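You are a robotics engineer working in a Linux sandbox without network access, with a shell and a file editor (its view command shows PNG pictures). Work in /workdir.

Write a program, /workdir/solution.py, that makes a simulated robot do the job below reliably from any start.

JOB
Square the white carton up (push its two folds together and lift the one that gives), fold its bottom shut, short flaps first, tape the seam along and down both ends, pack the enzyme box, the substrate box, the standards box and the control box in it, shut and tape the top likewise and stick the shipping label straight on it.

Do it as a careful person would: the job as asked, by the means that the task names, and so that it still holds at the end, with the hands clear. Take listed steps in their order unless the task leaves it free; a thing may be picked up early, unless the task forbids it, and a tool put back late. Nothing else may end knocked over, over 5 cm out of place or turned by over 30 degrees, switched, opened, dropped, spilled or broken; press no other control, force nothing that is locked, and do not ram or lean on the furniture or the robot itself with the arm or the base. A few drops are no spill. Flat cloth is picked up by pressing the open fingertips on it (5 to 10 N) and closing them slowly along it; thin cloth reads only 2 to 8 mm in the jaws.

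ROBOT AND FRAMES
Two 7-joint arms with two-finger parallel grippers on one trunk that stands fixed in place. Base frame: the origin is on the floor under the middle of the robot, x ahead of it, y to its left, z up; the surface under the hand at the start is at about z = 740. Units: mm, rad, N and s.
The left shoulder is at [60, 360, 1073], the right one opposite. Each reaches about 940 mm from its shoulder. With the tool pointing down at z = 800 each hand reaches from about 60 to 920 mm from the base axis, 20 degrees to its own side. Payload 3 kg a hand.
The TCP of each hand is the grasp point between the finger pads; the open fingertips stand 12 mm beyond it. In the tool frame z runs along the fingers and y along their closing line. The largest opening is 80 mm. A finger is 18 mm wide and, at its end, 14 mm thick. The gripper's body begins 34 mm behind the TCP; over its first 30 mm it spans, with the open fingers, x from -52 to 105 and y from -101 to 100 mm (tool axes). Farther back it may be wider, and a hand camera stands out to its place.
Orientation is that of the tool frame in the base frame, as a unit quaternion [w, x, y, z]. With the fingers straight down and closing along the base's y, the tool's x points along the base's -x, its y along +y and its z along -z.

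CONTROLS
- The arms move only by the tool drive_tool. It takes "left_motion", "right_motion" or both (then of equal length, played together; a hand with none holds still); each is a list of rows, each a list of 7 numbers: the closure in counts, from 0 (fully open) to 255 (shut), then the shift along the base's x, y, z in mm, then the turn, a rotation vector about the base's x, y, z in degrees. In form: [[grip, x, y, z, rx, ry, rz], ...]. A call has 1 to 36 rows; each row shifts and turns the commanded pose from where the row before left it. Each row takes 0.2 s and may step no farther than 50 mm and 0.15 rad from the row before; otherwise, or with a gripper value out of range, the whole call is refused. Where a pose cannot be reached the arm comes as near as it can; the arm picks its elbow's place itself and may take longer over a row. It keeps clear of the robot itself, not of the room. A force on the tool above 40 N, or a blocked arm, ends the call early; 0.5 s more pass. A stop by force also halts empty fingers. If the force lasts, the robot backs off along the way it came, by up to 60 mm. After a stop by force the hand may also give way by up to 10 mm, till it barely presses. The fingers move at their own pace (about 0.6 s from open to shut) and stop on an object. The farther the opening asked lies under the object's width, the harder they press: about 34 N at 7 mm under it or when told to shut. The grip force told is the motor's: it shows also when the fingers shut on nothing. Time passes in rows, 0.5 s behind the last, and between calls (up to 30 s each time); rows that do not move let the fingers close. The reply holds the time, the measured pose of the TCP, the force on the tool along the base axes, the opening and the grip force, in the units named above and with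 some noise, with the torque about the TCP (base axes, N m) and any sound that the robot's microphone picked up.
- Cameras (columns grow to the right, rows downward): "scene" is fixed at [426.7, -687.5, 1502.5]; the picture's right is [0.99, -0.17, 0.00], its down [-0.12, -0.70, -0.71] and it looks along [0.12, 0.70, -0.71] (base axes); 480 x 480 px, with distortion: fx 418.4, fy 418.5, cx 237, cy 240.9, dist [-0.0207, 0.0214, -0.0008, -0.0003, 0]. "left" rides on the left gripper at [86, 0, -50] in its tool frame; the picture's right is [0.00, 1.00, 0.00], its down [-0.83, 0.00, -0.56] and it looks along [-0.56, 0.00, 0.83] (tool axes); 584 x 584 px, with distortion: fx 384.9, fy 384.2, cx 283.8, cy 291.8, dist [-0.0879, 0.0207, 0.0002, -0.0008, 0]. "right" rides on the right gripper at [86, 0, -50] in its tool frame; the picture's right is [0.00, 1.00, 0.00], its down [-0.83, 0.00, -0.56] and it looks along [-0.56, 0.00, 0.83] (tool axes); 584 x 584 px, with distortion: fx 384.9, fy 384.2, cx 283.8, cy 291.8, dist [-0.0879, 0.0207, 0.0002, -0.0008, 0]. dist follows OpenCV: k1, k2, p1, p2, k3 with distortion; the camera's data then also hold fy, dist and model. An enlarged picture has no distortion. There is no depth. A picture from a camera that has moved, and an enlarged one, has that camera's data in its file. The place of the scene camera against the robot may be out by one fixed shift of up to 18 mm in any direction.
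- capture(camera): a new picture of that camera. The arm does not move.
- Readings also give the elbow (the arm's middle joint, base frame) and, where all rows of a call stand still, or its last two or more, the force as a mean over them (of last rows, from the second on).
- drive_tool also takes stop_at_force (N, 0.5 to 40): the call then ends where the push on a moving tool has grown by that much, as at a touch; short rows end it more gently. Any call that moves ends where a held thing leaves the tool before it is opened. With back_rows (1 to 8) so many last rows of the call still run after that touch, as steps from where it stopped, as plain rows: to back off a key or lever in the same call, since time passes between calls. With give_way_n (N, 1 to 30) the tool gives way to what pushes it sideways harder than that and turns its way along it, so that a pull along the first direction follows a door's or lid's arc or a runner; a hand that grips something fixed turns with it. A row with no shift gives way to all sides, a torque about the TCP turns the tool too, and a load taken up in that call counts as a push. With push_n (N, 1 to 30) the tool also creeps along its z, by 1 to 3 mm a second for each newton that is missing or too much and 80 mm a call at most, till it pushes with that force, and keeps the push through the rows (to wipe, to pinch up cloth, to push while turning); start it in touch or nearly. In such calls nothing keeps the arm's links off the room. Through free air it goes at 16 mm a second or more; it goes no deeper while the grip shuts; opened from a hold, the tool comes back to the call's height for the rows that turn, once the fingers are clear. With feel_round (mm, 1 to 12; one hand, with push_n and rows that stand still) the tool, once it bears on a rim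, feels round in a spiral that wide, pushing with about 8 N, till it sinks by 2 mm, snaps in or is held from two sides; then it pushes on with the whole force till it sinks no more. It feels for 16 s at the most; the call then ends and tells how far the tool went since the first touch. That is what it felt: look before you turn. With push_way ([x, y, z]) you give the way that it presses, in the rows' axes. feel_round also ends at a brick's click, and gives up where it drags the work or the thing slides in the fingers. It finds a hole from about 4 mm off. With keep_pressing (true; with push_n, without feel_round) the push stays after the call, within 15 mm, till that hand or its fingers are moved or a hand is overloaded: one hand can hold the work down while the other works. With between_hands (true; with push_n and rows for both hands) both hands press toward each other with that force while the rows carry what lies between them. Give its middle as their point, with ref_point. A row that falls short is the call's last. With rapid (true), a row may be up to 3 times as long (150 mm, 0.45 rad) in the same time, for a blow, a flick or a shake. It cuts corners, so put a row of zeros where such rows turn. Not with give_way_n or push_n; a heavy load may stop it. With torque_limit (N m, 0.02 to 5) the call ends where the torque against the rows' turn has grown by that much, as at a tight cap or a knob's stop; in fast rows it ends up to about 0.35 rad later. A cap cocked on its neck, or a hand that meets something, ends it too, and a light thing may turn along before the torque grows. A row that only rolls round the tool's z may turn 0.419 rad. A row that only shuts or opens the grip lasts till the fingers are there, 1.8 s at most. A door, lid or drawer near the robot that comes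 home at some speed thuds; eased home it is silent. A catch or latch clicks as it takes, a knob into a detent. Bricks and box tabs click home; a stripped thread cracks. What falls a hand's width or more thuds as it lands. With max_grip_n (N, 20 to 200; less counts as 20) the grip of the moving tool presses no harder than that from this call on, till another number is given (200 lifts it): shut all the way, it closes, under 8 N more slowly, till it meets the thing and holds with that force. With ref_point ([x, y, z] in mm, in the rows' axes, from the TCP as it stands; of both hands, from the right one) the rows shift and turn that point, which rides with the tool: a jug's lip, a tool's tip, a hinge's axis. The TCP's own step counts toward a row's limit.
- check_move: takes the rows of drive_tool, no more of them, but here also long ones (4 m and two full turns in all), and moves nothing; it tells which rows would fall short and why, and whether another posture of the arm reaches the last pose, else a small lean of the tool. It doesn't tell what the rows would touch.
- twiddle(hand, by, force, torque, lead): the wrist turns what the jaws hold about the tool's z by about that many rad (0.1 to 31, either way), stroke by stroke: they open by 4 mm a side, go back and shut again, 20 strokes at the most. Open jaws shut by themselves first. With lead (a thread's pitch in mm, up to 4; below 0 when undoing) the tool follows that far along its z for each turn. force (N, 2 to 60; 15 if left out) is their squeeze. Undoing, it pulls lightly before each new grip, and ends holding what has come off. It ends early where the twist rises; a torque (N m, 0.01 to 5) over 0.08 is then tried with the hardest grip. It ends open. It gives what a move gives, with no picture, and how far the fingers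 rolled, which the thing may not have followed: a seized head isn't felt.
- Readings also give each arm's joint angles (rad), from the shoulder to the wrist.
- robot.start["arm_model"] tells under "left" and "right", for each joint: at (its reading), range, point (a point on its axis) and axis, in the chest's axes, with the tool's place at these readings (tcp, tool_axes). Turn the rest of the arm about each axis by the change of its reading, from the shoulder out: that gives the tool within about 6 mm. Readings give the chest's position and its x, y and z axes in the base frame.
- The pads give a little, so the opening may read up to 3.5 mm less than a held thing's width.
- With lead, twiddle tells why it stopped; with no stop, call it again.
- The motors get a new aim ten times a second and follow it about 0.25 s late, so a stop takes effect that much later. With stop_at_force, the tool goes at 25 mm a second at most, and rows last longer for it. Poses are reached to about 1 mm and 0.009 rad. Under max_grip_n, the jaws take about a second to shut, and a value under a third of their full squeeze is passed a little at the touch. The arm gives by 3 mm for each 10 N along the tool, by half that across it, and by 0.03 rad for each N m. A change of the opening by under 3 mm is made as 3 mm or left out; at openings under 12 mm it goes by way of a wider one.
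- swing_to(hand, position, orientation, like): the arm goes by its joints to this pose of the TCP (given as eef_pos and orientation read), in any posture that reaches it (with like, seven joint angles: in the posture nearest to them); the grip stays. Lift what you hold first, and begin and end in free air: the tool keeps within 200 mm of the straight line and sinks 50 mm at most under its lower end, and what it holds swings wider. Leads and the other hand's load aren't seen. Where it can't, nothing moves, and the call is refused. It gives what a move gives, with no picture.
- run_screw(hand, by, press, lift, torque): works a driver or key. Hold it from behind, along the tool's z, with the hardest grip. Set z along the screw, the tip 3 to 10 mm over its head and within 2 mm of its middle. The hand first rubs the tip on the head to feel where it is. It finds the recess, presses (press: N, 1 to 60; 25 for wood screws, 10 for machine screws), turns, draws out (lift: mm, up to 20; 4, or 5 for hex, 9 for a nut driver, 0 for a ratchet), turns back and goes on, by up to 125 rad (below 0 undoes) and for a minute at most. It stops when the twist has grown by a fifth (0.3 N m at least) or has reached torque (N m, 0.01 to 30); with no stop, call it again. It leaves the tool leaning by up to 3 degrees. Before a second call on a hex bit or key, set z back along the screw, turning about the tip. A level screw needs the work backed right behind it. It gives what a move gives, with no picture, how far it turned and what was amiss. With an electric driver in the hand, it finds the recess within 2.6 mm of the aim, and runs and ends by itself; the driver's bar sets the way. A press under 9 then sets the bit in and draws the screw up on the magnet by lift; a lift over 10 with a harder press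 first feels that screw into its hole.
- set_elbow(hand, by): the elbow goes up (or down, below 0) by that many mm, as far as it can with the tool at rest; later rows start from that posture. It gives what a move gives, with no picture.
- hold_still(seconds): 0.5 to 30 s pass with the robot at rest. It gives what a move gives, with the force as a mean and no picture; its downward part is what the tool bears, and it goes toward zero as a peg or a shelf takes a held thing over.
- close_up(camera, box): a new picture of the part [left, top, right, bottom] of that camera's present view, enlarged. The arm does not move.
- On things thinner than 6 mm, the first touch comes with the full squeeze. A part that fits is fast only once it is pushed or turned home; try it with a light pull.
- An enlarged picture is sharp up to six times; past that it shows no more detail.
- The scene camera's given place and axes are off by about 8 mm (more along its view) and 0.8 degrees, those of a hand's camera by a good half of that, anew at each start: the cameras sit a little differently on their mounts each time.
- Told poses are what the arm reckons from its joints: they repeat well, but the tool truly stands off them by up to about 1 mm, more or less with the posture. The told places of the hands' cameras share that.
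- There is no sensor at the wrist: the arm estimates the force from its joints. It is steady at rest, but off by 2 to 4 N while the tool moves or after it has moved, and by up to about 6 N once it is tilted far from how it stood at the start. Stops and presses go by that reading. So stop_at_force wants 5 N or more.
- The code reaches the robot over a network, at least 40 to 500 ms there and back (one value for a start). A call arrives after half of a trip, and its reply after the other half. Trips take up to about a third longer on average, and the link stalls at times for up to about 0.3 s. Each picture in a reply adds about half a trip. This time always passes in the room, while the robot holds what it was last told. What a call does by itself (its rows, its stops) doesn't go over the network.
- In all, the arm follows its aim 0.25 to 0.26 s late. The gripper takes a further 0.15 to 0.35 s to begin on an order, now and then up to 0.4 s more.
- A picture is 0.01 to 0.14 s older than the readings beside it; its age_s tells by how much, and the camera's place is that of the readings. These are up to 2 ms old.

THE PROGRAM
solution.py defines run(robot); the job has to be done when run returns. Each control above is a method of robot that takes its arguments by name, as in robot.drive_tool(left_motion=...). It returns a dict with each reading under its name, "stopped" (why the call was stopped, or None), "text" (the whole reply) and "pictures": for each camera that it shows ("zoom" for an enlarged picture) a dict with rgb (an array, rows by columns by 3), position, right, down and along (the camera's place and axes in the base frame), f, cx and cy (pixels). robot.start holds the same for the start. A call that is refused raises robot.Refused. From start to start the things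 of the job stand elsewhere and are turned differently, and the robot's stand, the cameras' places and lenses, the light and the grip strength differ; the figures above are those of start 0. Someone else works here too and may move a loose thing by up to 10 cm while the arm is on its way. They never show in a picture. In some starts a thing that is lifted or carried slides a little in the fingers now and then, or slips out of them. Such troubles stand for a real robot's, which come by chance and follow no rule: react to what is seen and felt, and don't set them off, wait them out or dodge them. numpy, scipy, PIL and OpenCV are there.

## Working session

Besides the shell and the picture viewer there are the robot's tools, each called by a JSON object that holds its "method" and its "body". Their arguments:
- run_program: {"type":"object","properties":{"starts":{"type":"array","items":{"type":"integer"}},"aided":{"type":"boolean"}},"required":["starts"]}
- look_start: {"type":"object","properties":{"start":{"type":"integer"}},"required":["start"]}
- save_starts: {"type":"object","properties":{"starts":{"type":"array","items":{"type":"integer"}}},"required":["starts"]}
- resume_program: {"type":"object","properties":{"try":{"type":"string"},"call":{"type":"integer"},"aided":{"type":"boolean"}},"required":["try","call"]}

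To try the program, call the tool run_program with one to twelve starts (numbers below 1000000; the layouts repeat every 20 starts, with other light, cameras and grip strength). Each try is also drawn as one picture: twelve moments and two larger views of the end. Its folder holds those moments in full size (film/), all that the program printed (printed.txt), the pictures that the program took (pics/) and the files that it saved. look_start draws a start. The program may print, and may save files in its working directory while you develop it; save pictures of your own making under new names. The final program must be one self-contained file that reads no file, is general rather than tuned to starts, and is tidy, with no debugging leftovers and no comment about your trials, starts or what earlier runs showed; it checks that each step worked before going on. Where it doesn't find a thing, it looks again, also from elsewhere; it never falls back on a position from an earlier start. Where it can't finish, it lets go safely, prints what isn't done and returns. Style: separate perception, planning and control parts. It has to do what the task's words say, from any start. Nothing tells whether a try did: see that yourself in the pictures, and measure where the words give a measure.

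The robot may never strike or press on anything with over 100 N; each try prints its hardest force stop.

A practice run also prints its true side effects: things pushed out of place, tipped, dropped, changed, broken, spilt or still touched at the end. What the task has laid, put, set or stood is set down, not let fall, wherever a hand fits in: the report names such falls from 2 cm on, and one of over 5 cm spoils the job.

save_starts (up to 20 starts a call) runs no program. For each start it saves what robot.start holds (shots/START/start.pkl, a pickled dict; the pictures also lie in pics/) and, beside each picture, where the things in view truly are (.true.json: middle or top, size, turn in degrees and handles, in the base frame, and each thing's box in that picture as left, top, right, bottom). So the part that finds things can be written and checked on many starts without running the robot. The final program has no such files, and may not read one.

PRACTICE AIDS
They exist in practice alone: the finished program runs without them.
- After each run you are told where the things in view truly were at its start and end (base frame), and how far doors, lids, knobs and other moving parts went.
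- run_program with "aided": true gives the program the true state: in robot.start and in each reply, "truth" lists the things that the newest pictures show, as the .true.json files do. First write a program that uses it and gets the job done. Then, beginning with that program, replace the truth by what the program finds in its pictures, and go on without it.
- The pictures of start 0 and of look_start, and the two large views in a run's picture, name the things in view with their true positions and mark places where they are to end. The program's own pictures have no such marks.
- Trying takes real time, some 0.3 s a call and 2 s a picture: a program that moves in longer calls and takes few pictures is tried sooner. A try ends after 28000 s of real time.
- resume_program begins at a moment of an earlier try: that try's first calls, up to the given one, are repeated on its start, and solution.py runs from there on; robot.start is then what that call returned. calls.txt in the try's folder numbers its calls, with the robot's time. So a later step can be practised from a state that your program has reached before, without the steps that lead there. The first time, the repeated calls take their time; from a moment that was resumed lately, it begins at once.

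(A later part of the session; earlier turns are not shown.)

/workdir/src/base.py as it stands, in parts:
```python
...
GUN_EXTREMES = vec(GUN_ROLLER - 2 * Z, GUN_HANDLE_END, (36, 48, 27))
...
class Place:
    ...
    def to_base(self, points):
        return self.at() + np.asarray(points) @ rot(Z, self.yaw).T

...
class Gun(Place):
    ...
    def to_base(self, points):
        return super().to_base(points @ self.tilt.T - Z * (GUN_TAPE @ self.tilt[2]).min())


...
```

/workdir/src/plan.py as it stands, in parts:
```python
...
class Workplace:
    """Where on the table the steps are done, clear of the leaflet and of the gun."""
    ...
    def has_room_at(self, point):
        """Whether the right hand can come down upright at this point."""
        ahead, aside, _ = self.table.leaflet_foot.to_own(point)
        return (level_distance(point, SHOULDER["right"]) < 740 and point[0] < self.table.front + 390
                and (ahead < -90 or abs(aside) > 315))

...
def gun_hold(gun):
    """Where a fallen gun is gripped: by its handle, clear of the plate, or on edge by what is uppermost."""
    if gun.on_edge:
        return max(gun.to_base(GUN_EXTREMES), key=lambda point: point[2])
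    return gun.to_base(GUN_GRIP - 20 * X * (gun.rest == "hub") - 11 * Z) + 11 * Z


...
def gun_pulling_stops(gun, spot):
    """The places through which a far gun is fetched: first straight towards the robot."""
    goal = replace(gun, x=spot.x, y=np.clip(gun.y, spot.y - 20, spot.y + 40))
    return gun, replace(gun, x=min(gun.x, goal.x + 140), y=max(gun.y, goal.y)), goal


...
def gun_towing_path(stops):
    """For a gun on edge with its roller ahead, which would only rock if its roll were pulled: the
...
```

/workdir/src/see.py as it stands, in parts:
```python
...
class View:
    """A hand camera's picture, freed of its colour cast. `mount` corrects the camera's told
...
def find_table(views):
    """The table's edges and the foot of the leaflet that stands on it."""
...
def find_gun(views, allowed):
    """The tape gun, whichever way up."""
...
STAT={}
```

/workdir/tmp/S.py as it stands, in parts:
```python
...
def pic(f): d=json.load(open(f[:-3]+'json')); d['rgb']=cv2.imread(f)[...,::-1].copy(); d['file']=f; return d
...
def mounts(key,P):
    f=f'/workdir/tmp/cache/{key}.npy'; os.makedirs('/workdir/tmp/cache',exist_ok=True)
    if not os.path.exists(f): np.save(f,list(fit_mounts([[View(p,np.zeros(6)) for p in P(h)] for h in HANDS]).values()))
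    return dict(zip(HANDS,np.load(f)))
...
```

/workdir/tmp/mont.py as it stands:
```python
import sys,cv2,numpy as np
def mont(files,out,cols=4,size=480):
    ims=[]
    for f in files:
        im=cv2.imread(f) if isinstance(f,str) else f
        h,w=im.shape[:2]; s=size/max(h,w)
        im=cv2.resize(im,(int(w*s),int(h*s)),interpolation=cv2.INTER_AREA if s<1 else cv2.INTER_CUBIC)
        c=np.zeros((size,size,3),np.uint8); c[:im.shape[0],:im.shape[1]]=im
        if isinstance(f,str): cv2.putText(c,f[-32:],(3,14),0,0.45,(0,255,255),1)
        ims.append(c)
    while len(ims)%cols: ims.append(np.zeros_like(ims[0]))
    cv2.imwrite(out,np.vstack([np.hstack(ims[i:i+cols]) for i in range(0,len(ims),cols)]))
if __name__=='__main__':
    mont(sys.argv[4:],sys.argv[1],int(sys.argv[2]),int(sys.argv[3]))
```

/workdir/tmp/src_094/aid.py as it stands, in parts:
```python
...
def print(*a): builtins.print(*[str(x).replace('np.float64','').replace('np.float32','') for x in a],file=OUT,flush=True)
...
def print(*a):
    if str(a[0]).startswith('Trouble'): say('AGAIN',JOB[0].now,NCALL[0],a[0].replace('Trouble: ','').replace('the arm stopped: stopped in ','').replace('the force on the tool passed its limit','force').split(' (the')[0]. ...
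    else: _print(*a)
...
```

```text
truly, at the start (base frame, mm): white carton middle [461.0, 32.0, 742.0], turned -72.0 degrees; enzyme box middle [596.0, 233.0, 758.0], turned -71.0 degrees; white carton inside top [418.0, 18.0, 828.0], turned -72.0 degrees; substrate box middle [706.0, 419.0, 759.0], turned 120.0 degrees; standards box middle [699.0, 258.0, 757.0], turned 46.0 degrees; control box middle [442.0, 305.0, 756.0], turned -153.0 degrees; shipping label middle [415.0, -490.0, 815.0], turned -124.0 degrees; white carton back wall middle [513.0, -130.0, 752.0], turned to 178.0 degrees (shut 90.0, open 0.0); white carton back top flap middle [602.0, -101.0, 752.0], turned to 0.0 degrees (shut 90.0, open 0.0); white carton back bottom flap middle [424.0, -159.0, 752.0], turned to 0.0 degrees (shut 90.0, open 0.0); white carton right bottom flap middle [438.0, -191.0, 745.0], turned to -0.0 degrees (shut 90.0, open 0.0); blue tape gun middle [610.0, -289.0, 769.0], turned 1.0 degrees; white carton front top flap middle [550.0, 60.0, 742.0], turned to 0.0 degrees (shut 90.0, open 0.0); white carton left wall middle [450.0, 65.0, 749.0], turned to 2.0 degrees (shut 90.0, open 0.0); white carton front bottom flap middle [372.0, 3.0, 742.0], turned to 0.0 degrees (shut 90.0, open 0.0); white carton left top flap middle [536.0, 93.0, 749.0], turned to 0.0 degrees (shut 90.0, open 0.0)
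truly, at the end (base frame, mm): white carton middle [523.0, 153.0, 792.0], turned -1.0 degrees; shipping label middle [532.0, 109.0, 845.0], turned -91.0 degrees; label feeder middle [436.0, -504.0, 777.0], turned -124.0 degrees; blue tape gun middle [611.0, -292.0, 769.0], turned 0.0 degrees; white carton front top flap middle [523.0, 110.0, 843.0], turned to 90.3 degrees (shut 90.0, open 0.0); white carton left top flap middle [446.0, 69.0, 839.0], turned to 90.0 degrees (shut 90.0, open 0.0)
truly, parts that move: white carton back wall turns from 90 (shut) to 0 (open) degrees: 178 at the start, 45 to 178 on the way, 92.2 at the end; white carton back top flap turns from 90 (shut) to 0 (open) degrees: 0 at the start, -86.6 to 90.3 on the way, 90.1 at the end; white carton back bottom flap turns from 90 (shut) to 0 (open) degrees: 0 at the start, -86.2 to 90.3 on the way, 90 at the end; white carton right bottom flap turns from 90 (shut) to 0 (open) degrees: -0 at the start, -0 to 149 on the way, 89.7 at the end; white carton front top flap turns from 90 (shut) to 0 (open) degrees: 0 at the start, -86.3 to 90.3 on the way, 90.3 at the end; white carton left wall turns from 90 (shut) to 0 (open) degrees: 2 at the start, 2 to 135 on the way, 87.8 at the end; white carton front bottom flap turns from 90 (shut) to 0 (open) degrees: 0 at the start, -86 to 90.3 on the way, 90 at the end; white carton left top flap turns from 90 (shut) to 0 (open) degrees: 0 at the start, -36.6 to 122 on the way, 90 at the end
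Trouble: the arm stopped: stopped in row 25 (right hand): the held thing left the tool; the commanded pose is now the measured one.
Trouble: the substrate box isn't in the fingers.
The job is done.

start 117: the program ran to its end; ended at 1160 s after 506 calls; force stops 0; side effects: none; picture: runs/094_start117/film.png
truly, at the start (base frame, mm): white carton middle [576.0, 72.0, 742.0], turned -106.0 degrees; enzyme box middle [745.0, 268.0, 758.0], turned 99.0 degrees; white carton inside top [534.0, 85.0, 828.0], turned -106.0 degrees; substrate box middle [609.0, 460.0, 759.0], turned 34.0 degrees; standards box middle [744.0, 433.0, 757.0], turned -77.0 degrees; control box middle [664.0, 315.0, 756.0], turned 9.0 degrees; shipping label middle [527.0, -496.0, 815.0], turned -91.0 degrees; white carton back bottom flap middle [438.0, -64.0, 752.0], turned to 0.0 degrees (shut 90.0, open 0.0); white carton back wall middle [528.0, -91.0, 752.0], turned to 178.0 degrees (shut 90.0, open 0.0); white carton back top flap middle [618.0, -117.0, 752.0], turned to 0.0 degrees (shut 90.0, open 0.0); white carton left bottom flap middle [500.0, 131.0, 749.0], turned to 0.0 degrees (shut 90.0, open 0.0); white carton front bottom flap middle [486.0, 99.0, 742.0], turned to 0.0 degrees (shut 90.0, open 0.0); white carton left wall middle [586.0, 106.0, 749.0], turned to 2.0 degrees (shut 90.0, open 0.0); white carton front top flap middle [666.0, 46.0, 742.0], turned to 0.0 degrees (shut 90.0, open 0.0); white carton left top flap middle [673.0, 81.0, 749.0], turned to 0.0 degrees (shut 90.0, open 0.0); blue tape gun middle [622.0, -318.0, 769.0], turned -3.0 degrees
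truly, at the end (base frame, mm): white carton middle [537.0, 144.0, 876.0], turned -179.0 degrees; enzyme box middle [450.0, 493.0, 758.0], turned 100.0 degrees; white carton inside top [538.0, 57.0, 921.0], turned -179.0 degrees; substrate box middle [618.0, 495.0, 759.0], turned 100.0 degrees; standards box middle [702.0, 494.0, 757.0], turned -79.0 degrees; control box middle [534.0, 494.0, 756.0], turned 100.0 degrees; shipping label middle [527.0, -496.0, 815.0], turned -91.0 degrees; label feeder middle [553.0, -496.0, 777.0], turned -91.0 degrees; white carton front bottom flap middle [537.0, 109.0, 953.0], turned to 53.4 degrees (shut 90.0, open 0.0); blue tape gun middle [624.0, -324.0, 769.0], turned -4.0 degrees; white carton right bottom flap middle [456.0, 55.0, 923.0], turned to 90.1 degrees (shut 90.0, open 0.0); white carton front top flap middle [537.0, 144.0, 783.0], turned to 0.2 degrees (shut 90.0, open 0.0); white carton left bottom flap middle [613.0, 59.0, 923.0], turned to 90.7 degrees (shut 90.0, open 0.0); white carton right wall middle [413.0, 56.0, 876.0], turned to 87.7 degrees (shut 90.0, open 0.0); white carton back bottom flap middle [532.0, 5.0, 953.0], turned to 53.4 degrees (shut 90.0, open 0.0)
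truly, parts that move: white carton back bottom flap turns from 90 (shut) to 0 (open) degrees: 0 at the start, -86 to 90.3 on the way, 53.4 at the end; white carton back wall turns from 90 (shut) to 0 (open) degrees: 178 at the start, 45 to 178 on the way, 92.3 at the end; white carton back top flap turns from 90 (shut) to 0 (open) degrees: 0 at the start, 0 to 2 on the way, 1.3 at the end; white carton left bottom flap turns from 90 (shut) to 0 (open) degrees: 0 at the start, 0 to 152.8 on the way, 90.7 at the end; white carton front bottom flap turns from 90 (shut) to 0 (open) degrees: 0 at the start, -86.1 to 90.3 on the way, 53.4 at the end; white carton left wall turns from 90 (shut) to 0 (open) degrees: 2 at the start, 2 to 135 on the way, 87.7 at the end; white carton front top flap turns from 90 (shut) to 0 (open) degrees: 0 at the start, -0.3 to 1.4 on the way, 0.2 at the end; white carton left top flap turns from 90 (shut) to 0 (open) degrees: 0 at the start, 0 to 0 on the way, -0 at the end
Trouble: the tape doesn't stick.
Trouble: the tape doesn't stick.
Trouble: the tape doesn't stick.
Trouble: the tape doesn't stick.
Trouble: the tape doesn't stick.
Trouble: the tape doesn't stick.
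Trouble: the tape doesn't stick.
Trouble: the tape doesn't stick.
Not done: tape the bottom; turn the carton over; spread the top's flaps; open the near flap; pack the enzyme box; pack the substrate box; pack the standards box; pack the control box; fold the short flaps of the top; fold the long flaps of the top; tape the top; turn the carton for the label; peel the label off; stick the label on

start 118: the program ran to its end; ended at 1161 s after 430 calls; force stops 0; side effects: none; picture: runs/094_start118/film.png
truly, at the start (base frame, mm): white carton middle [489.0, 163.0, 742.0], turned -87.0 degrees; enzyme box middle [667.0, 262.0, 758.0], turned 76.0 degrees; white carton inside top [444.0, 161.0, 828.0], turned -87.0 degrees; substrate box middle [551.0, 453.0, 759.0], turned 168.0 degrees; standards box middle [717.0, 26.0, 757.0], turned 63.0 degrees; control box middle [760.0, 227.0, 756.0], turned 70.0 degrees; shipping label middle [517.0, -406.0, 815.0], turned -64.0 degrees; white carton back wall middle [499.0, -6.0, 752.0], turned to 178.0 degrees (shut 90.0, open 0.0); white carton right wall middle [501.0, -42.0, 745.0], turned to 2.0 degrees (shut 90.0, open 0.0); white carton back bottom flap middle [405.0, -12.0, 752.0], turned to 0.0 degrees (shut 90.0, open 0.0); white carton right bottom flap middle [411.0, -47.0, 745.0], turned to -0.0 degrees (shut 90.0, open 0.0); white carton back top flap middle [593.0, -1.0, 752.0], turned to 0.0 degrees (shut 90.0, open 0.0); blue tape gun middle [575.0, -188.0, 769.0], turned -15.0 degrees; white carton left wall middle [487.0, 198.0, 749.0], turned to 2.0 degrees (shut 90.0, open 0.0); white carton left bottom flap middle [397.0, 193.0, 749.0], turned to 0.0 degrees (shut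 90.0, open 0.0); white carton left top flap middle [577.0, 204.0, 749.0], turned to 0.0 degrees (shut 90.0, open 0.0)
truly, at the end (base frame, mm): white carton middle [525.0, 536.0, 876.0], turned -180.0 degrees; enzyme box middle [654.0, 599.0, 758.0], turned 100.0 degrees; white carton inside top [525.0, 449.0, 921.0], turned -180.0 degrees; substrate box middle [570.0, 598.0, 759.0], turned -80.0 degrees; shipping label middle [517.0, -406.0, 815.0], turned -64.0 degrees; white carton back bottom flap middle [519.0, 397.0, 953.0], turned to 53.4 degrees (shut 90.0, open 0.0); white carton front bottom flap middle [525.0, 502.0, 953.0], turned to 53.0 degrees (shut 90.0, open 0.0); white carton right bottom flap middle [443.0, 447.0, 924.0], turned to 89.4 degrees (shut 90.0, open 0.0); white carton left bottom flap middle [601.0, 451.0, 922.0], turned to 91.3 degrees (shut 90.0, open 0.0); white carton back wall middle [519.0, 362.0, 876.0], turned to 92.3 degrees (shut 90.0, open 0.0); white carton left wall middle [644.0, 449.0, 876.0], turned to 87.7 degrees (shut 90.0, open 0.0); white carton right top flap middle [400.0, 449.0, 787.0], turned to 0.0 degrees (shut 90.0, open 0.0); white carton back top flap middle [519.0, 362.0, 783.0], turned to -0.7 degrees (shut 90.0, open 0.0); label feeder middle [540.0, -395.0, 777.0], turned -64.0 degrees
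truly, parts that move: white carton back wall turns from 90 (shut) to 0 (open) degrees: 178 at the start, 45 to 178 on the way, 92.3 at the end; white carton right wall turns from 90 (shut) to 0 (open) degrees: 2 at the start, 2 to 135 on the way, 87.7 at the end; white carton back bottom flap turns from 90 (shut) to 0 (open) degrees: 0 at the start, -85.8 to 90.3 on the way, 53.4 at the end; white carton right bottom flap turns from 90 (shut) to 0 (open) degrees: -0 at the start, -0 to 149.5 on the way, 89.4 at the end; white carton back top flap turns from 90 (shut) to 0 (open) degrees: 0 at the start, -0.7 to 2 on the way, -0.7 at the end; white carton left wall turns from 90 (shut) to 0 (open) degrees: 2 at the start, 2 to 135 on the way, 87.7 at the end; white carton left bottom flap turns from 90 (shut) to 0 (open) degrees: 0 at the start, 0 to 152.9 on the way, 91.3 at the end; white carton left top flap turns from 90 (shut) to 0 (open) degrees: 0 at the start, 0 to 1.3 on the way, 1.3 at the end
Trouble: the arm stopped: stopped in row 11 (left hand): the held thing left the tool; the commanded pose is now the measured one.
Trouble: the arm stopped: stopped in row 5 (right hand): the held thing left the tool; the commanded pose is now the measured one.
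Trouble: the right hand fell 125 mm short.
Trouble: the right hand fell 124 mm short.
Trouble: the right hand fell 126 mm short.
Trouble: the right hand fell 125 mm short.
Trouble: the right hand fell 125 mm short.
Trouble: the right hand fell 124 mm short.
Trouble: the right hand fell 123 mm short.
Not done: tape the bottom; turn the carton over; spread the top's flaps; open the near flap; pack the enzyme box; pack the substrate box; pack the standards box; pack the control box; fold the short flaps of the top; fold the long flaps of the top; tape the top; turn the carton for the label; peel the label off; stick the label on

start 119: the program ran to its end; ended at 1392 s after 558 calls; force stops 0; side effects: none; picture: runs/094_start119/film.png
truly, at the start (base frame, mm): white carton middle [501.0, 270.0, 742.0], turned -109.0 degrees; enzyme box middle [416.0, 507.0, 758.0], turned 65.0 degrees; white carton inside top [458.0, 285.0, 828.0], turned -109.0 degrees; substrate box middle [728.0, 378.0, 759.0], turned 134.0 degrees; standards box middle [660.0, 552.0, 757.0], turned 56.0 degrees; control box middle [555.0, 465.0, 756.0], turned 134.0 degrees; shipping label middle [519.0, -377.0, 815.0], turned -129.0 degrees; white carton back top flap middle [533.0, 79.0, 752.0], turned to 0.0 degrees (shut 90.0, open 0.0); white carton back wall middle [445.0, 110.0, 752.0], turned to 178.0 degrees (shut 90.0, open 0.0); white carton right top flap middle [518.0, 47.0, 745.0], turned to -0.0 degrees (shut 90.0, open 0.0); white carton right wall middle [433.0, 77.0, 745.0], turned to 2.0 degrees (shut 90.0, open 0.0); white carton left bottom flap middle [427.0, 333.0, 749.0], turned to 0.0 degrees (shut 90.0, open 0.0); white carton back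 bottom flap middle [356.0, 141.0, 752.0], turned to 0.0 degrees (shut 90.0, open 0.0); white carton right bottom flap middle [348.0, 106.0, 745.0], turned to -0.0 degrees (shut 90.0, open 0.0); white carton front bottom flap middle [412.0, 301.0, 742.0], turned to 0.0 degrees (shut 90.0, open 0.0); white carton left wall middle [512.0, 304.0, 749.0], turned to 2.0 degrees (shut 90.0, open 0.0)
truly, at the end (base frame, mm): white carton middle [509.0, 150.0, 792.0], turned -2.0 degrees; shipping label middle [515.0, 107.0, 845.0], turned -91.0 degrees; label feeder middle [539.0, -393.0, 777.0], turned -129.0 degrees; blue tape gun middle [560.0, -204.0, 769.0], turned 2.0 degrees; white carton front top flap middle [508.0, 107.0, 843.0], turned to 90.3 degrees (shut 90.0, open 0.0); white carton left top flap middle [431.0, 67.0, 839.0], turned to 90.0 degrees (shut 90.0, open 0.0)
truly, parts that move: white carton back top flap turns from 90 (shut) to 0 (open) degrees: 0 at the start, -86.5 to 90.3 on the way, 90.1 at the end; white carton back wall turns from 90 (shut) to 0 (open) degrees: 178 at the start, 45 to 178 on the way, 92 at the end; white carton right top flap turns from 90 (shut) to 0 (open) degrees: -0 at the start, -0.5 to 150.2 on the way, 90.2 at the end; white carton right wall turns from 90 (shut) to 0 (open) degrees: 2 at the start, 2 to 135 on the way, 88 at the end; white carton left bottom flap turns from 90 (shut) to 0 (open) degrees: 0 at the start, 0 to 151.6 on the way, 89.7 at the end; white carton back bottom flap turns from 90 (shut) to 0 (open) degrees: 0 at the start, -86.1 to 90.3 on the way, 90 at the end; white carton right bottom flap turns from 90 (shut) to 0 (open) degrees: -0 at the start, -0 to 151 on the way, 89.7 at the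 end; white carton front bottom flap turns from 90 (shut) to 0 (open) degrees: 0 at the start, -85.7 to 90.3 on the way, 90.1 at the end
The job is done.

start 120: the program ran to its end; ended at 1466 s after 644 calls; force stops 0; side effects: none; picture: runs/094_start120/film.png
truly, at the start (base frame, mm): white carton middle [517.0, 126.0, 742.0], turned -99.0 degrees; enzyme box middle [536.0, 389.0, 758.0], turned -134.0 degrees; white carton inside top [472.0, 132.0, 828.0], turned -99.0 degrees; substrate box middle [783.0, 308.0, 759.0], turned -80.0 degrees; standards box middle [631.0, 437.0, 757.0], turned -107.0 degrees; control box middle [707.0, 140.0, 756.0], turned -115.0 degrees; shipping label middle [565.0, -403.0, 815.0], turned -67.0 degrees; blue tape gun middle [679.0, -195.0, 769.0], turned 1.0 degrees; white carton back top flap middle [584.0, -56.0, 752.0], turned to 0.0 degrees (shut 90.0, open 0.0); white carton right top flap middle [575.0, -90.0, 745.0], turned to -0.0 degrees (shut 90.0, open 0.0); white carton left bottom flap middle [433.0, 174.0, 749.0], turned to 0.0 degrees (shut 90.0, open 0.0); white carton left wall middle [522.0, 160.0, 749.0], turned to 2.0 degrees (shut 90.0, open 0.0); white carton front bottom flap middle [424.0, 140.0, 742.0], turned to 0.0 degrees (shut 90.0, open 0.0); white carton back wall middle [491.0, -42.0, 752.0], turned to 178.0 degrees (shut 90.0, open 0.0); white carton right wall middle [486.0, -77.0, 745.0], turned to 2.0 degrees (shut 90.0, open 0.0); label feeder middle [589.0, -393.0, 777.0], turned -67.0 degrees
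truly, at the end (base frame, mm): white carton middle [435.0, 77.0, 792.0], turned 78.0 degrees; shipping label middle [479.0, 74.0, 845.0], turned -13.0 degrees; label feeder middle [589.0, -393.0, 777.0], turned -67.0 degrees; white carton right top flap middle [539.0, 138.0, 839.0], turned to 90.2 degrees (shut 90.0, open 0.0); white carton right wall middle [546.0, 180.0, 792.0], turned to 87.8 degrees (shut 90.0, open 0.0); white carton front top flap middle [477.0, 68.0, 843.0], turned to 90.3 degrees (shut 90.0, open 0.0)
truly, parts that move: white carton back top flap turns from 90 (shut) to 0 (open) degrees: 0 at the start, -86.6 to 90.3 on the way, 90.1 at the end; white carton right top flap turns from 90 (shut) to 0 (open) degrees: -0 at the start, -0.2 to 150.8 on the way, 90.2 at the end; white carton left bottom flap turns from 90 (shut) to 0 (open) degrees: 0 at the start, 0 to 151.5 on the way, 89.7 at the end; white carton left wall turns from 90 (shut) to 0 (open) degrees: 2 at the start, 2 to 135 on the way, 87.8 at the end; white carton front bottom flap turns from 90 (shut) to 0 (open) degrees: 0 at the start, -85.8 to 90.3 on the way, 90 at the end; white carton back wall turns from 90 (shut) to 0 (open) degrees: 178 at the start, 45 to 178 on the way, 92.2 at the end; white carton right wall turns from 90 (shut) to 0 (open) degrees: 2 at the start, 2 to 135 on the way, 87.8 at the end; white carton left top flap turns from 90 (shut) to 0 (open) degrees: 0 at the start, -36.3 to 122 on the way, 90 at the end
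Trouble: the tape doesn't stick.
The job is done.
```

```bash
cd /workdir; cat q; grep -n "rip" runs/094_start117/calls.txt | cut -c1-60 | head; sed -n 165,168p runs/094_start117/calls.txt | cut -c1-900
```

```text
#!/bin/bash
# ./q RUN FROM TO : log lines between two call numbers, right hand only (H=l for left)
awk -v a=$2 -v b=$3 '{n=($1~/^[0-9]+$/)?$1:(($2~/^[0-9]+$/)?$2:$3)} n+0>=a && n+0<=b' runs/$1/log.txt | grep -v "^AGAIN\| swing" | if [ "$H" = l ]; then sed -e 's/ r\[[^]]*\]w[0-9.]*q[-0-9.,]* / /'; elif [ "$H" = b ]; then cat; else sed -e 's/l\[[^]]*\]w[0-9.]*q[-0-9.,]* //'; fi | sed -e 's/stopped in //' -e 's/: the [^[]*/ /' | cut -c1-170
165 389.4 s capture
166 390.9 s drive_tool
167 395.5 s drive_tool
168 396.5 s hold_still
```

```bash
cd /workdir; sed -n 150,250p runs/094_start117/calls.txt | awk '{printf "%s:%s%s ",$1,$2,substr($4,1,1)}'; echo; ls runs/094_start117/pics/*.png | xargs -n1 basename | tr '\n' ' ' | sed 's/.png//g; s/_left/l/g; s/_right/r/g'; ls runs/094_start117 runs/094_start117/film; sed -n '/^def roller_offset/,/^def /p' src/see.py
```

```text
150:359.7d 151:360.4d 152:361.6d 153:361.6c 154:362.6d 155:366.4d 156:368.2d 157:368.2c 158:371.2d 159:372.4d 160:373.6d 161:375.3d 162:382.3d 163:387.6d 164:389.4d 165:389.4c 166:390.9d 167:395.5d 168:396.5h 169:398.6h 170:400.7d 171:404.1d 172:406.0d 173:411.8d 174:419.2d 175:421.7d 176:423.1d 177:425.2d 178:427.9d 179:428.7d 180:433.8d 181:433.9c 182:434.0c 183:435.7d 184:439.5d 185:440.2d 186:441.0d 187:442.7d 188:442.8c 189:445.1d 190:445.9d 191:448.8d 192:449.9h 193:450.8d 194:456.6d 195:457.4d 196:458.1d 197:458.9d 198:463.8d 199:463.9c 200:464.9d 201:469.4d 202:471.1d 203:471.2c 204:474.2d 205:475.5d 206:476.6d 207:478.4d 208:485.1d 209:491.5d 210:493.2d 211:493.3c 212:494.7d 213:499.5d 214:500.5h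 215:502.6h 216:504.7d 217:508.1d 218:510.1d 219:515.8d 220:523.3d 221:525.8d 222:527.2d 223:529.3d 224:531.9d 225:532.7d 226:537.8d 227:537.9c 228:537.9c 229:539.6d 230:543.3d 231:544.1d 232:544.9d 233:546.6d 234:546.7c 235:548.9d 236:549.7d 237:552.6d 238:553.7h 239:554.6d 240:560.4d 241:561.2d 242:561.9d 243:562.7d 244:563.4d 245:568.4d 246:568.5c 247:569.4d 248:573.2d 249:574.9d 250:575.0c 
000l 000r 000_scene 003l 004r 007l 008r 010l 011r 014l 015r 017l 018r 024l 035l 047l 059l 074l 087l 088r 101l 102r 123l 124r 139l 140r 148l 149r 163l 164r 177l 178r 187r 191r 200l 219l 220r 226r 238r 242r 251l 268l 269r 276r 288r 293r 303l 321l 322r 328r 340r 345r 353l 371l 372r 378r 389r 393r 402l 420l 421r 427r 439r 443r 451l 468l 469r 476r 486r 490r 498l 515l 516r 522r 534r 539r 548l runs/094_start117:
calls.txt
film
film.png
pics
printed.txt
solution.py

runs/094_start117/film:
00_0s.png
01_48s.png
02_87s.png
03_132s.png
04_190s.png
05_280s.png
06_352s.png
07_485s.png
08_674s.png
09_837s.png
10_987s.png
11_1160s.png
def roller_offset(view, roller, across):
    """How far to the left of and above its expected place the gun's roller is; nought if it isn't seen."""
    grid = np.moveaxis(np.mgrid[-70:71, -45:36], 0, -1)
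    tape = sample(view.coloured("tape"), view.project(roller + grid @ vec(across, Z))).astype(np.float32)
    # Its lower half, with a margin beside and under it that has another colour.
    inside = np.pad(np.ones((49, 15), np.float32), ((7, 7), (6, 0)))
    score = cv2.matchTemplate(tape, inside / inside.sum() - (1 - inside) / (1 - inside).sum(), cv2.TM_CCORR)
    STAT['support'] = score.max()
    return (grid[np.unravel_index(score.argmax(), score.shape)] + (31, 18)) * (score.max() > 0.5)


# ---- checking the work ----

def tape_cover(views, carton):
```

View /workdir/runs/094_start117/film.png

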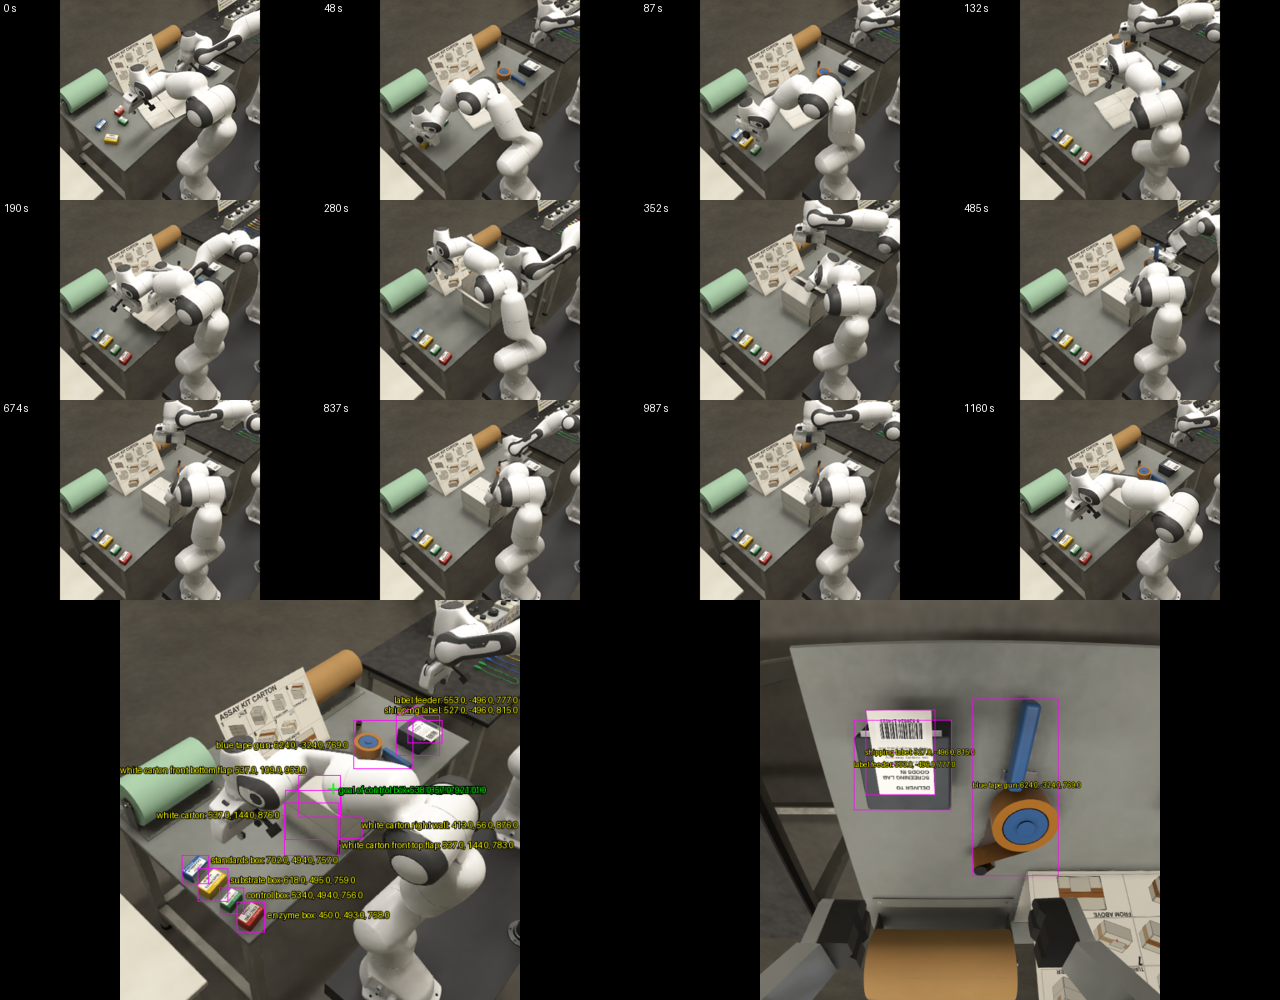

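```bash
cd /workdir; ls runs/094_start118/pics/*.png | xargs -n1 basename | tr '\n' ' ' | sed 's/.png//g; s/_left/l/g; s/_right/r/g'; echo; sed -n 170,260p runs/094_start118/calls.txt | awk '{printf "%s:%s%s ",$1,$2,substr($4,1,1)}'; echo; ls runs/094_start110/pics/*.png | xargs -n1 basename | tr '\n' ' ' | sed 's/.png//g; s/_left/l/g; s/_right/r/g'; cat tmp/S.py | head -40
```

```text
000l 000r 000_scene 003l 004r 007l 008r 011l 012r 014l 015r 018l 019r 024l 036l 049l 064l 080l 081r 083l 086l 098l 111l 124l 125r 134l 135r 155l 156r 174l 175r 183l 184r 198l 199r 211l 212r 221r 225r 242l 243r 249r 253l 254r 256l 257r 259l 260r 262l 263r 265l 266r 271l 272r 289l 290r 297l 298r 312l 313r 319l 320r 327l 328r 342l 343r 349l 350r 357l 358r 372l 373r 379l 380r 386l 387r 401l 402r 408l 409r 416l 417r 431l 432r 438l 439r 445l 446r 460l 461r 467l 468r 475l 476r 
170:452.7d 171:455.1d 172:455.5c 173:456.0c 174:460.4d 175:466.4d 176:467.5d 177:468.5d 178:469.6d 179:470.6d 180:472.1d 181:472.4c 182:473.9d 183:477.9d 184:480.7d 185:481.1c 186:484.6d 187:486.0d 188:487.5d 189:489.5d 190:496.3d 191:501.0d 192:503.1d 193:504.4h 194:506.8h 195:508.6d 196:510.2d 197:514.5d 198:515.5d 199:521.0d 200:521.3c 201:521.8c 202:524.1d 203:528.2d 204:529.2d 205:530.3d 206:533.0d 207:533.3c 208:543.1d 209:546.4d 210:546.7c 211:547.2c 212:550.1d 213:550.4c 214:550.9c 215:555.3d 216:555.8c 217:556.3c 218:559.1d 219:559.4c 220:559.9c 221:563.3d 222:563.7c 223:564.2c 224:565.4d 225:567.1d 226:581.9d 227:582.2c 228:582.7c 229:593.2d 230:595.2d 231:596.3d 232:600.1d 233:603.7d 234:605.1h 235:606.3d 236:608.2d 237:609.8d 238:617.9d 239:626.0d 240:629.5d 241:631.0d 242:632.1d 243:637.7d 244:638.1c 245:638.6c 246:640.7d 247:645.4d 248:646.4d 249:647.5d 250:651.6d 251:652.0c 252:652.5c 253:662.7d 254:664.7d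 255:665.8d 256:669.6d 257:675.7d 258:676.9d 259:677.9d 260:679.3h 
000l 000r 000_scene 003l 004r 007l 008r 011l 012r 014l 015r 018l 019r 024l 036l 049l 065l 066r 068l 071l 082l 095l 096r 108l 109r 129l 130r 146l 147r 155l 156r 170l 171r 184l 185r 194r 198r 207l 259r 264l 265r 267l 268r 282l 283r 290l 291r 302l 303r 309l 327l 328r 333l 335l 344l 345r 350l 352l 357l 375l 376r 380l 382l 391l 392r 396l 398l 403l 421l 422r 427l 429l 434l 450l 451r 456l 458l 470l 471r 493l 494r 502r 507r 515l 518l 576l 577r 579l 580r 587r 589l 590r 607l 608r 615l 616r 636l 637r 643l 644r 664r 681l 682r 689r 697r 723l 724r import json,glob,pickle,time,sys,os
exec(open('/workdir/src/base.py').read()); exec(compile(open('/workdir/src/see.py').read(),'/workdir/src/see.py','exec')); exec(open('/workdir/src/plan.py').read())
np.set_printoptions(precision=2,suppress=True,linewidth=200)
def pic(f): d=json.load(open(f[:-3]+'json')); d['rgb']=cv2.imread(f)[...,::-1].copy(); d['file']=f; return d
def sdir(i): return glob.glob(f'/workdir/runs/03[012]_start{i}')[0]
def spics(i,h,first=1): return [pic(f) for f in sorted(glob.glob(sdir(i)+f'/pics/*{h}.png'))[first:]]
def truth(i): return json.load(open(sdir(i)+'/truth.json'))
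def looks(run):
    """the logged looks of a run with their pictures"""
    d=glob.glob(f'/workdir/runs/{run}*')[0] if '_' not in run else '/workdir/runs/'+run
    L=pickle.load(open(d+'/log.pkl','rb'))['log']; F={h:sorted(glob.glob(d+f'/pics/*_{h}.png'),key=lambda f:int(f.split('/')[-1].split('_')[0]))[1:] for h in HANDS}
    for e in L:
        e['files']={}
        for h in e['calls']:
            p,R=e['poses'][h]; eye=p+R@CAMERA_IN_TOOL
            while F[h]:
                f=F[h].pop(0)
                if np.linalg.norm(vec(json.load(open(f[:-3]+'json'))['position'])-eye)<3: e['files'][h]=f; break
    return L
def mounts(key,P):
    f=f'/workdir/tmp/cache/{key}.npy'; os.makedirs('/workdir/tmp/cache',exist_ok=True)
    if not os.path.exists(f): np.save(f,list(fit_mounts([[View(p,np.zeros(6)) for p in P(h)] for h in HANDS]).values()))
    return dict(zip(HANDS,np.load(f)))
def sviews(i): m=mounts(f's{i}',lambda h:spics(i,h)); return [View(p,m[h]) for h in HANDS for p in spics(i,h)]
def err(o,t,dy=0,per=360): return '%4.1f %4.1f %4.1f'%(o.x-t['centre'][0],o.y-t['centre'][1],wrap(o.yaw-t['yaw']-dy,per))
def draw(v,slabs,k=1):
    im=cv2.resize(np.clip(v.rgb,0,255).astype(np.uint8)[...,::-1],None,fx=k,fy=k,interpolation=cv2.INTER_CUBIC); o=Outline(v,slabs); P=o.points(slabs)
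    for u,n in zip(v.project(P),o.nearness(P,3)): cv2.circle(im,tuple(np.rint(((u+.5)*k-.5)*16).astype(int).tolist()),20,(0,255,0) if n>.4 else (0,0,255),-1,cv2.LINE_AA,4)
    return im
```

```bash
cd /workdir; P=runs/094_start118/pics; python3 tmp/mont.py tmp/m1.jpg 4 400 $P/271_left.png $P/272_right.png $P/297_left.png $P/298_right.png; cat > tmp/F.py <<'E'
exec(open('/workdir/tmp/S.py').read())
def files(run): return sorted(glob.glob(f'/workdir/runs/{run}/pics/*.png'),key=lambda f:int(f.split('/')[-1].split('_')[0]))[3:]
def setup(run):
    F=files(run); m=mounts(run,lambda h:[pic(f) for f in F[:10] if h in f.split('/')[-1]])
    def V(*ns): return [View(pic(f),m[f.split('_')[-1][:-4]]) for n in ns for f in F if int(f.split('/')[-1].split('_')[0])==n]
    sv=V(*[int(f.split('/')[-1].split('_')[0]) for f in F[:10]]); t=find_table(sv)
    return V,Workplace(t,find_gun(sv,t.holds))
E
python3 - <<'E'
exec(open('tmp/F.py').read())
V,w=setup('094_start118'); print(w, w.gun_spot)
g=find_gun(V(297,298),w.table.holds); print(g,STAT)
st=gun_pulling_stops(g,w.gun_spot); print(st, w.has_room_at(gun_hold(g)), gun_hold(g), g.to_base(GUN_EXTREMES)); t=gun_towing_path(st); print(t and (t[0].p,t[0].R[:,2]))
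E
```

```text
Workplace(table=Table(front=np.float64(352.0), left=np.float64(652.0), leaflet_foot=Place(x=np.float64(868.0), y=np.float64(60.0), yaw=-2)), gun=Gun(x=575.5913304412661, y=-187.1425720118678, yaw=-14.57744491647864, rest='plate', rock=0.0)) Gun(x=560, y=-107.1425720118678, yaw=-14.57744491647864, rest='plate', rock=0.0)
Gun(x=815.1249482752551, y=201.3731044291984, yaw=-89.23439953467364, rest='roll', rock=-1.1155898941359368) {'match': np.float64(0.6603174603174602), 'box': {'plate': np.float64(0.26), 'hub': np.float64(0.33), 'roll': np.float64(0.79), 'tape': np.float64(0.77), 'roller': np.float64(0.39)}}
(Gun(x=815.1249482752551, y=201.3731044291984, yaw=-89.23439953467364, rest='roll', rock=-1.1155898941359368), Gun(x=700, y=201.3731044291984, yaw=-89.23439953467364, rest='roll', rock=-1.1155898941359368), Gun(x=560, y=np.float64(-67.1425720118678), yaw=-89.23439953467364, rest='roll', rock=-1.1155898941359368)) False [843.66  87.03 886.67] [[843.66  87.03 886.67]
 [844.39 331.68 760.09]
 [842.8  151.16 757.37]]
(array([843.66,  87.03, 886.67]), array([-0.01,  0.42, -0.91]))
```

View /workdir/tmp/m1.jpg

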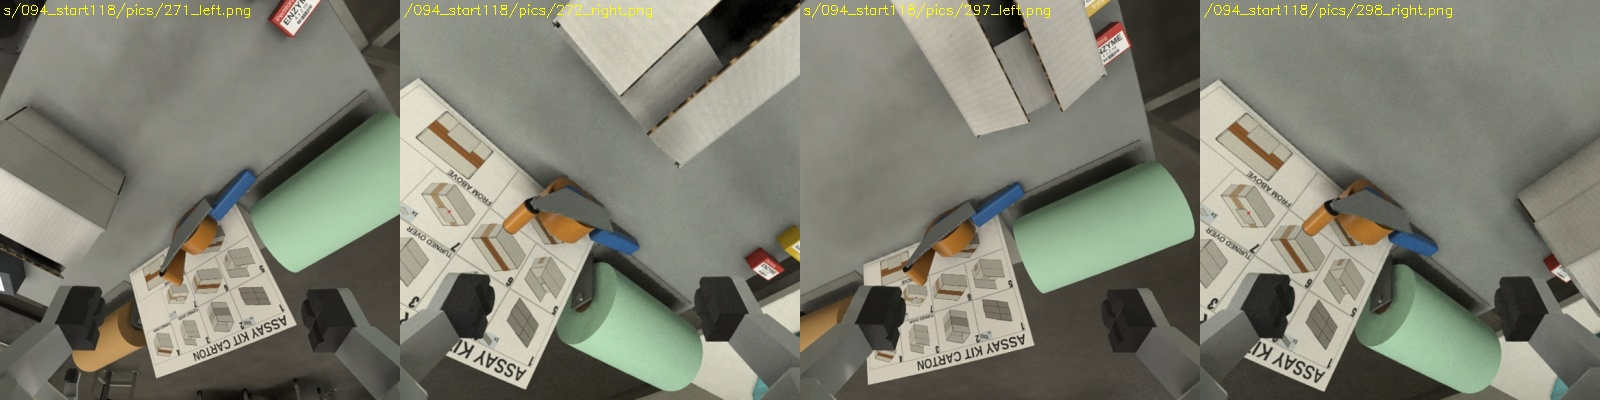

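```bash
cd /workdir; P=runs/094_start110/pics; python3 tmp/mont.py tmp/m1.jpg 4 400 $P/207_left.png $P/259_right.png $P/264_left.png $P/265_right.png $P/267_left.png $P/268_right.png runs/094_start117/pics/200_left.png runs/094_start110/pics/518_left.png; sed -n 166,232p runs/094_start110/calls.txt | awk '{printf "%s:%s%s ",$1,$2,substr($4,1,1)}'; echo; echo;  sed -n 440,530p runs/094_start110/calls.txt | awk '{printf "%s:%s%s ",$1,$2,substr($4,1,1)}'
```

```text
166:452.6d 167:459.7d 168:465.3d 169:467.4d 170:467.7c 171:469.6d 172:474.6d 173:476.9d 174:480.1d 175:481.1d 176:482.2d 177:483.2d 178:484.3d 179:485.3d 180:486.4d 181:487.4d 182:490.3d 183:492.3d 184:495.2d 185:500.9d 186:508.9d 187:517.0d 188:522.0d 189:523.6d 190:526.1d 191:528.3d 192:530.2d 193:531.3d 194:532.3d 195:533.4d 196:534.4d 197:535.5d 198:536.5d 199:537.6d 200:538.6d 201:541.9d 202:544.9d 203:547.2d 204:548.8d 205:550.7d 206:552.3d 207:555.1d 208:557.4d 209:561.2d 210:563.2d 211:569.3d 212:577.0d 213:579.9d 214:581.6d 215:584.8d 216:587.0d 217:589.4d 218:589.8c 219:592.4d 220:593.5d 221:594.7d 222:600.0d 223:600.3c 224:600.8c 225:603.5d 226:603.8c 227:604.4c 228:605.7d 229:610.0d 230:614.5d 231:616.9d 232:619.8d 

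440:1155.7c 441:1162.6s 442:1166.8d 443:1172.9d 444:1173.9d 445:1175.0d 446:1176.0d 447:1177.5d 448:1177.8c 449:1179.3d 450:1183.4d 451:1188.5s 452:1190.7d 453:1191.0c 454:1194.6d 455:1196.1d 456:1197.5d 457:1199.5d 458:1206.6d 459:1212.2d 460:1213.8d 461:1214.2c 462:1215.8d 463:1216.2c 464:1218.1d 465:1222.9d 466:1225.2d 467:1228.4d 468:1229.5d 469:1230.5d 470:1231.6d 471:1232.6d 472:1235.5d 473:1237.5d 474:1240.3d 475:1246.0d 476:1254.1d 477:1262.1d 478:1267.2d 479:1269.1d 480:1271.5d 481:1273.8d 482:1275.4d 483:1276.5d 484:1277.5d 485:1278.5d 486:1279.6d 487:1280.7d 488:1281.7d 489:1282.8d 490:1283.8d 491:1284.8d 492:1285.9d 493:1286.9d 494:1288.0d 495:1289.0d 496:1290.1d 497:1291.2d 498:1292.2d 499:1293.3d 500:1294.3d 501:1295.4d 502:1296.7h 503:1299.1h 504:1303.2d 505:1304.6d 506:1305.9h 507:1308.2h 508:1309.3d 509:1310.9d 510:1312.4h 511:1314.7h 512:1315.8d 513:1319.5d 514:1320.9h 515:1323.2h 516:1325.3d 517:1329.5d 518:1330.6d 519:1336.0d 520:1336.4c 521:1336.9c 522:1340.2d 523:1340.6c 524:1341.1c 525:1342.7d 526:1347.1d 527:1348.1d 528:1349.2d 529:1351.4d 530:1351.8c 
```

View /workdir/tmp/m1.jpg

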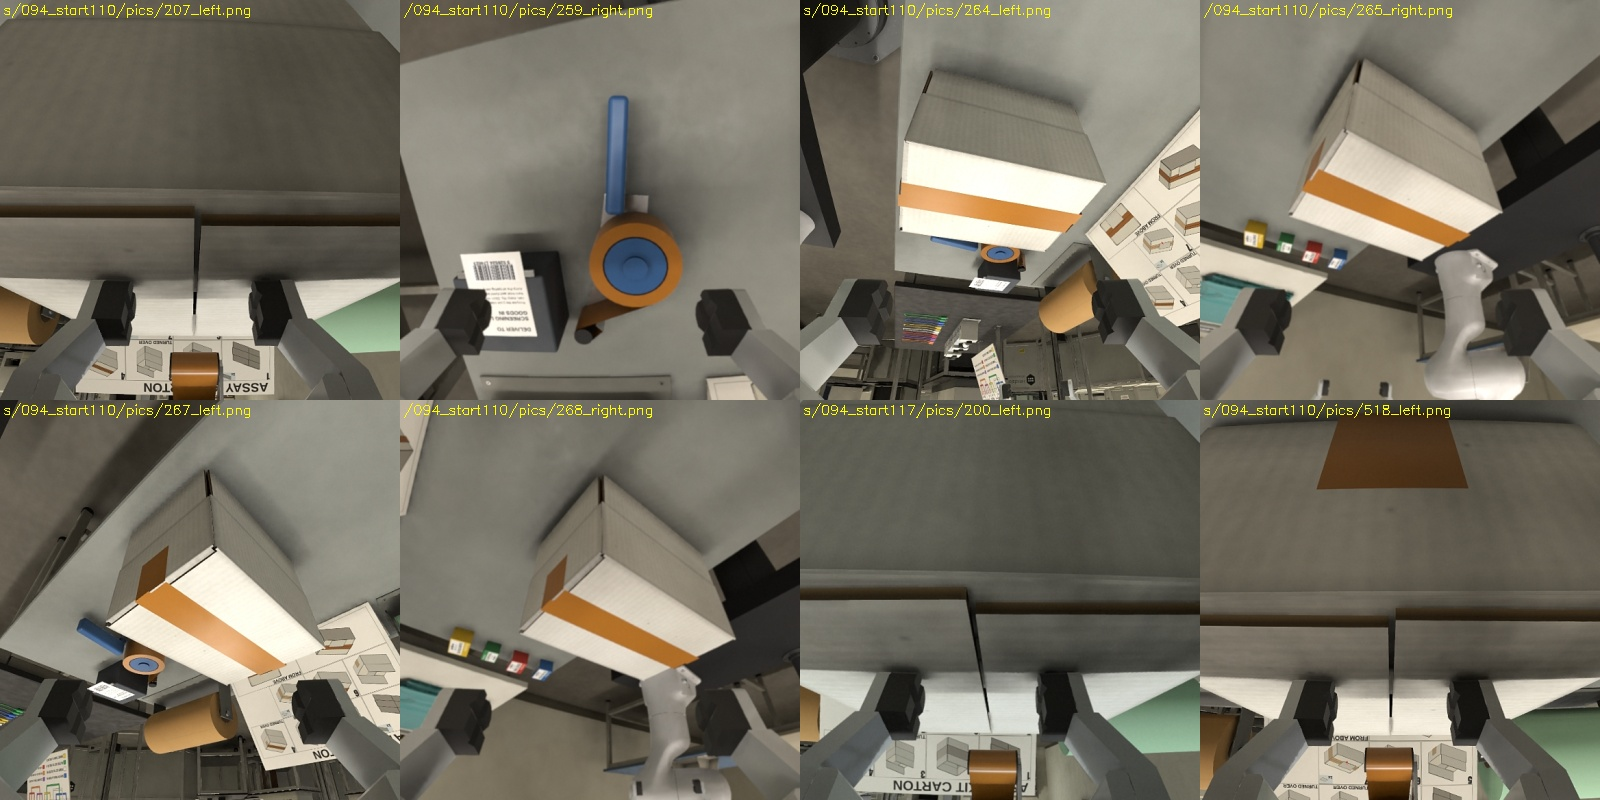

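```bash
cd /workdir; P=runs/094_start110/pics; python3 tmp/mont.py tmp/m1.jpg 4 400 $P/576_left.png $P/577_right.png $P/579_left.png $P/580_right.png $P/589_left.png $P/681_left.png $P/723_left.png $P/724_right.png; ls runs/094_start110/film; sed -n 600,640p runs/094_start110/calls.txt | awk '{printf "%s:%s%s ",$1,$2,substr($4,1,1)}'
```

```text
00_0s.png
01_59s.png
02_107s.png
03_158s.png
04_273s.png
05_385s.png
06_610s.png
07_842s.png
08_1039s.png
09_1216s.png
10_1498s.png
11_1678s.png
600:1526.8d 601:1528.8d 602:1530.7d 603:1533.6s 604:1535.9d 605:1536.2c 606:1539.0d 607:1540.1d 608:1541.3d 609:1543.3d 610:1547.0d 611:1549.0d 612:1550.7d 613:1551.8d 614:1552.8d 615:1553.8d 616:1554.9d 617:1555.9d 618:1559.8d 619:1561.2d 620:1562.7d 621:1569.6d 622:1570.1c 623:1570.6c 624:1572.2d 625:1576.4d 626:1577.5d 627:1578.5d 628:1580.8d 629:1581.1c 630:1583.6d 631:1587.2d 632:1590.5d 633:1595.1d 634:1596.4d 635:1599.6d 636:1602.9d 637:1603.2c 638:1607.7d 639:1609.4d 640:1611.3h 
```

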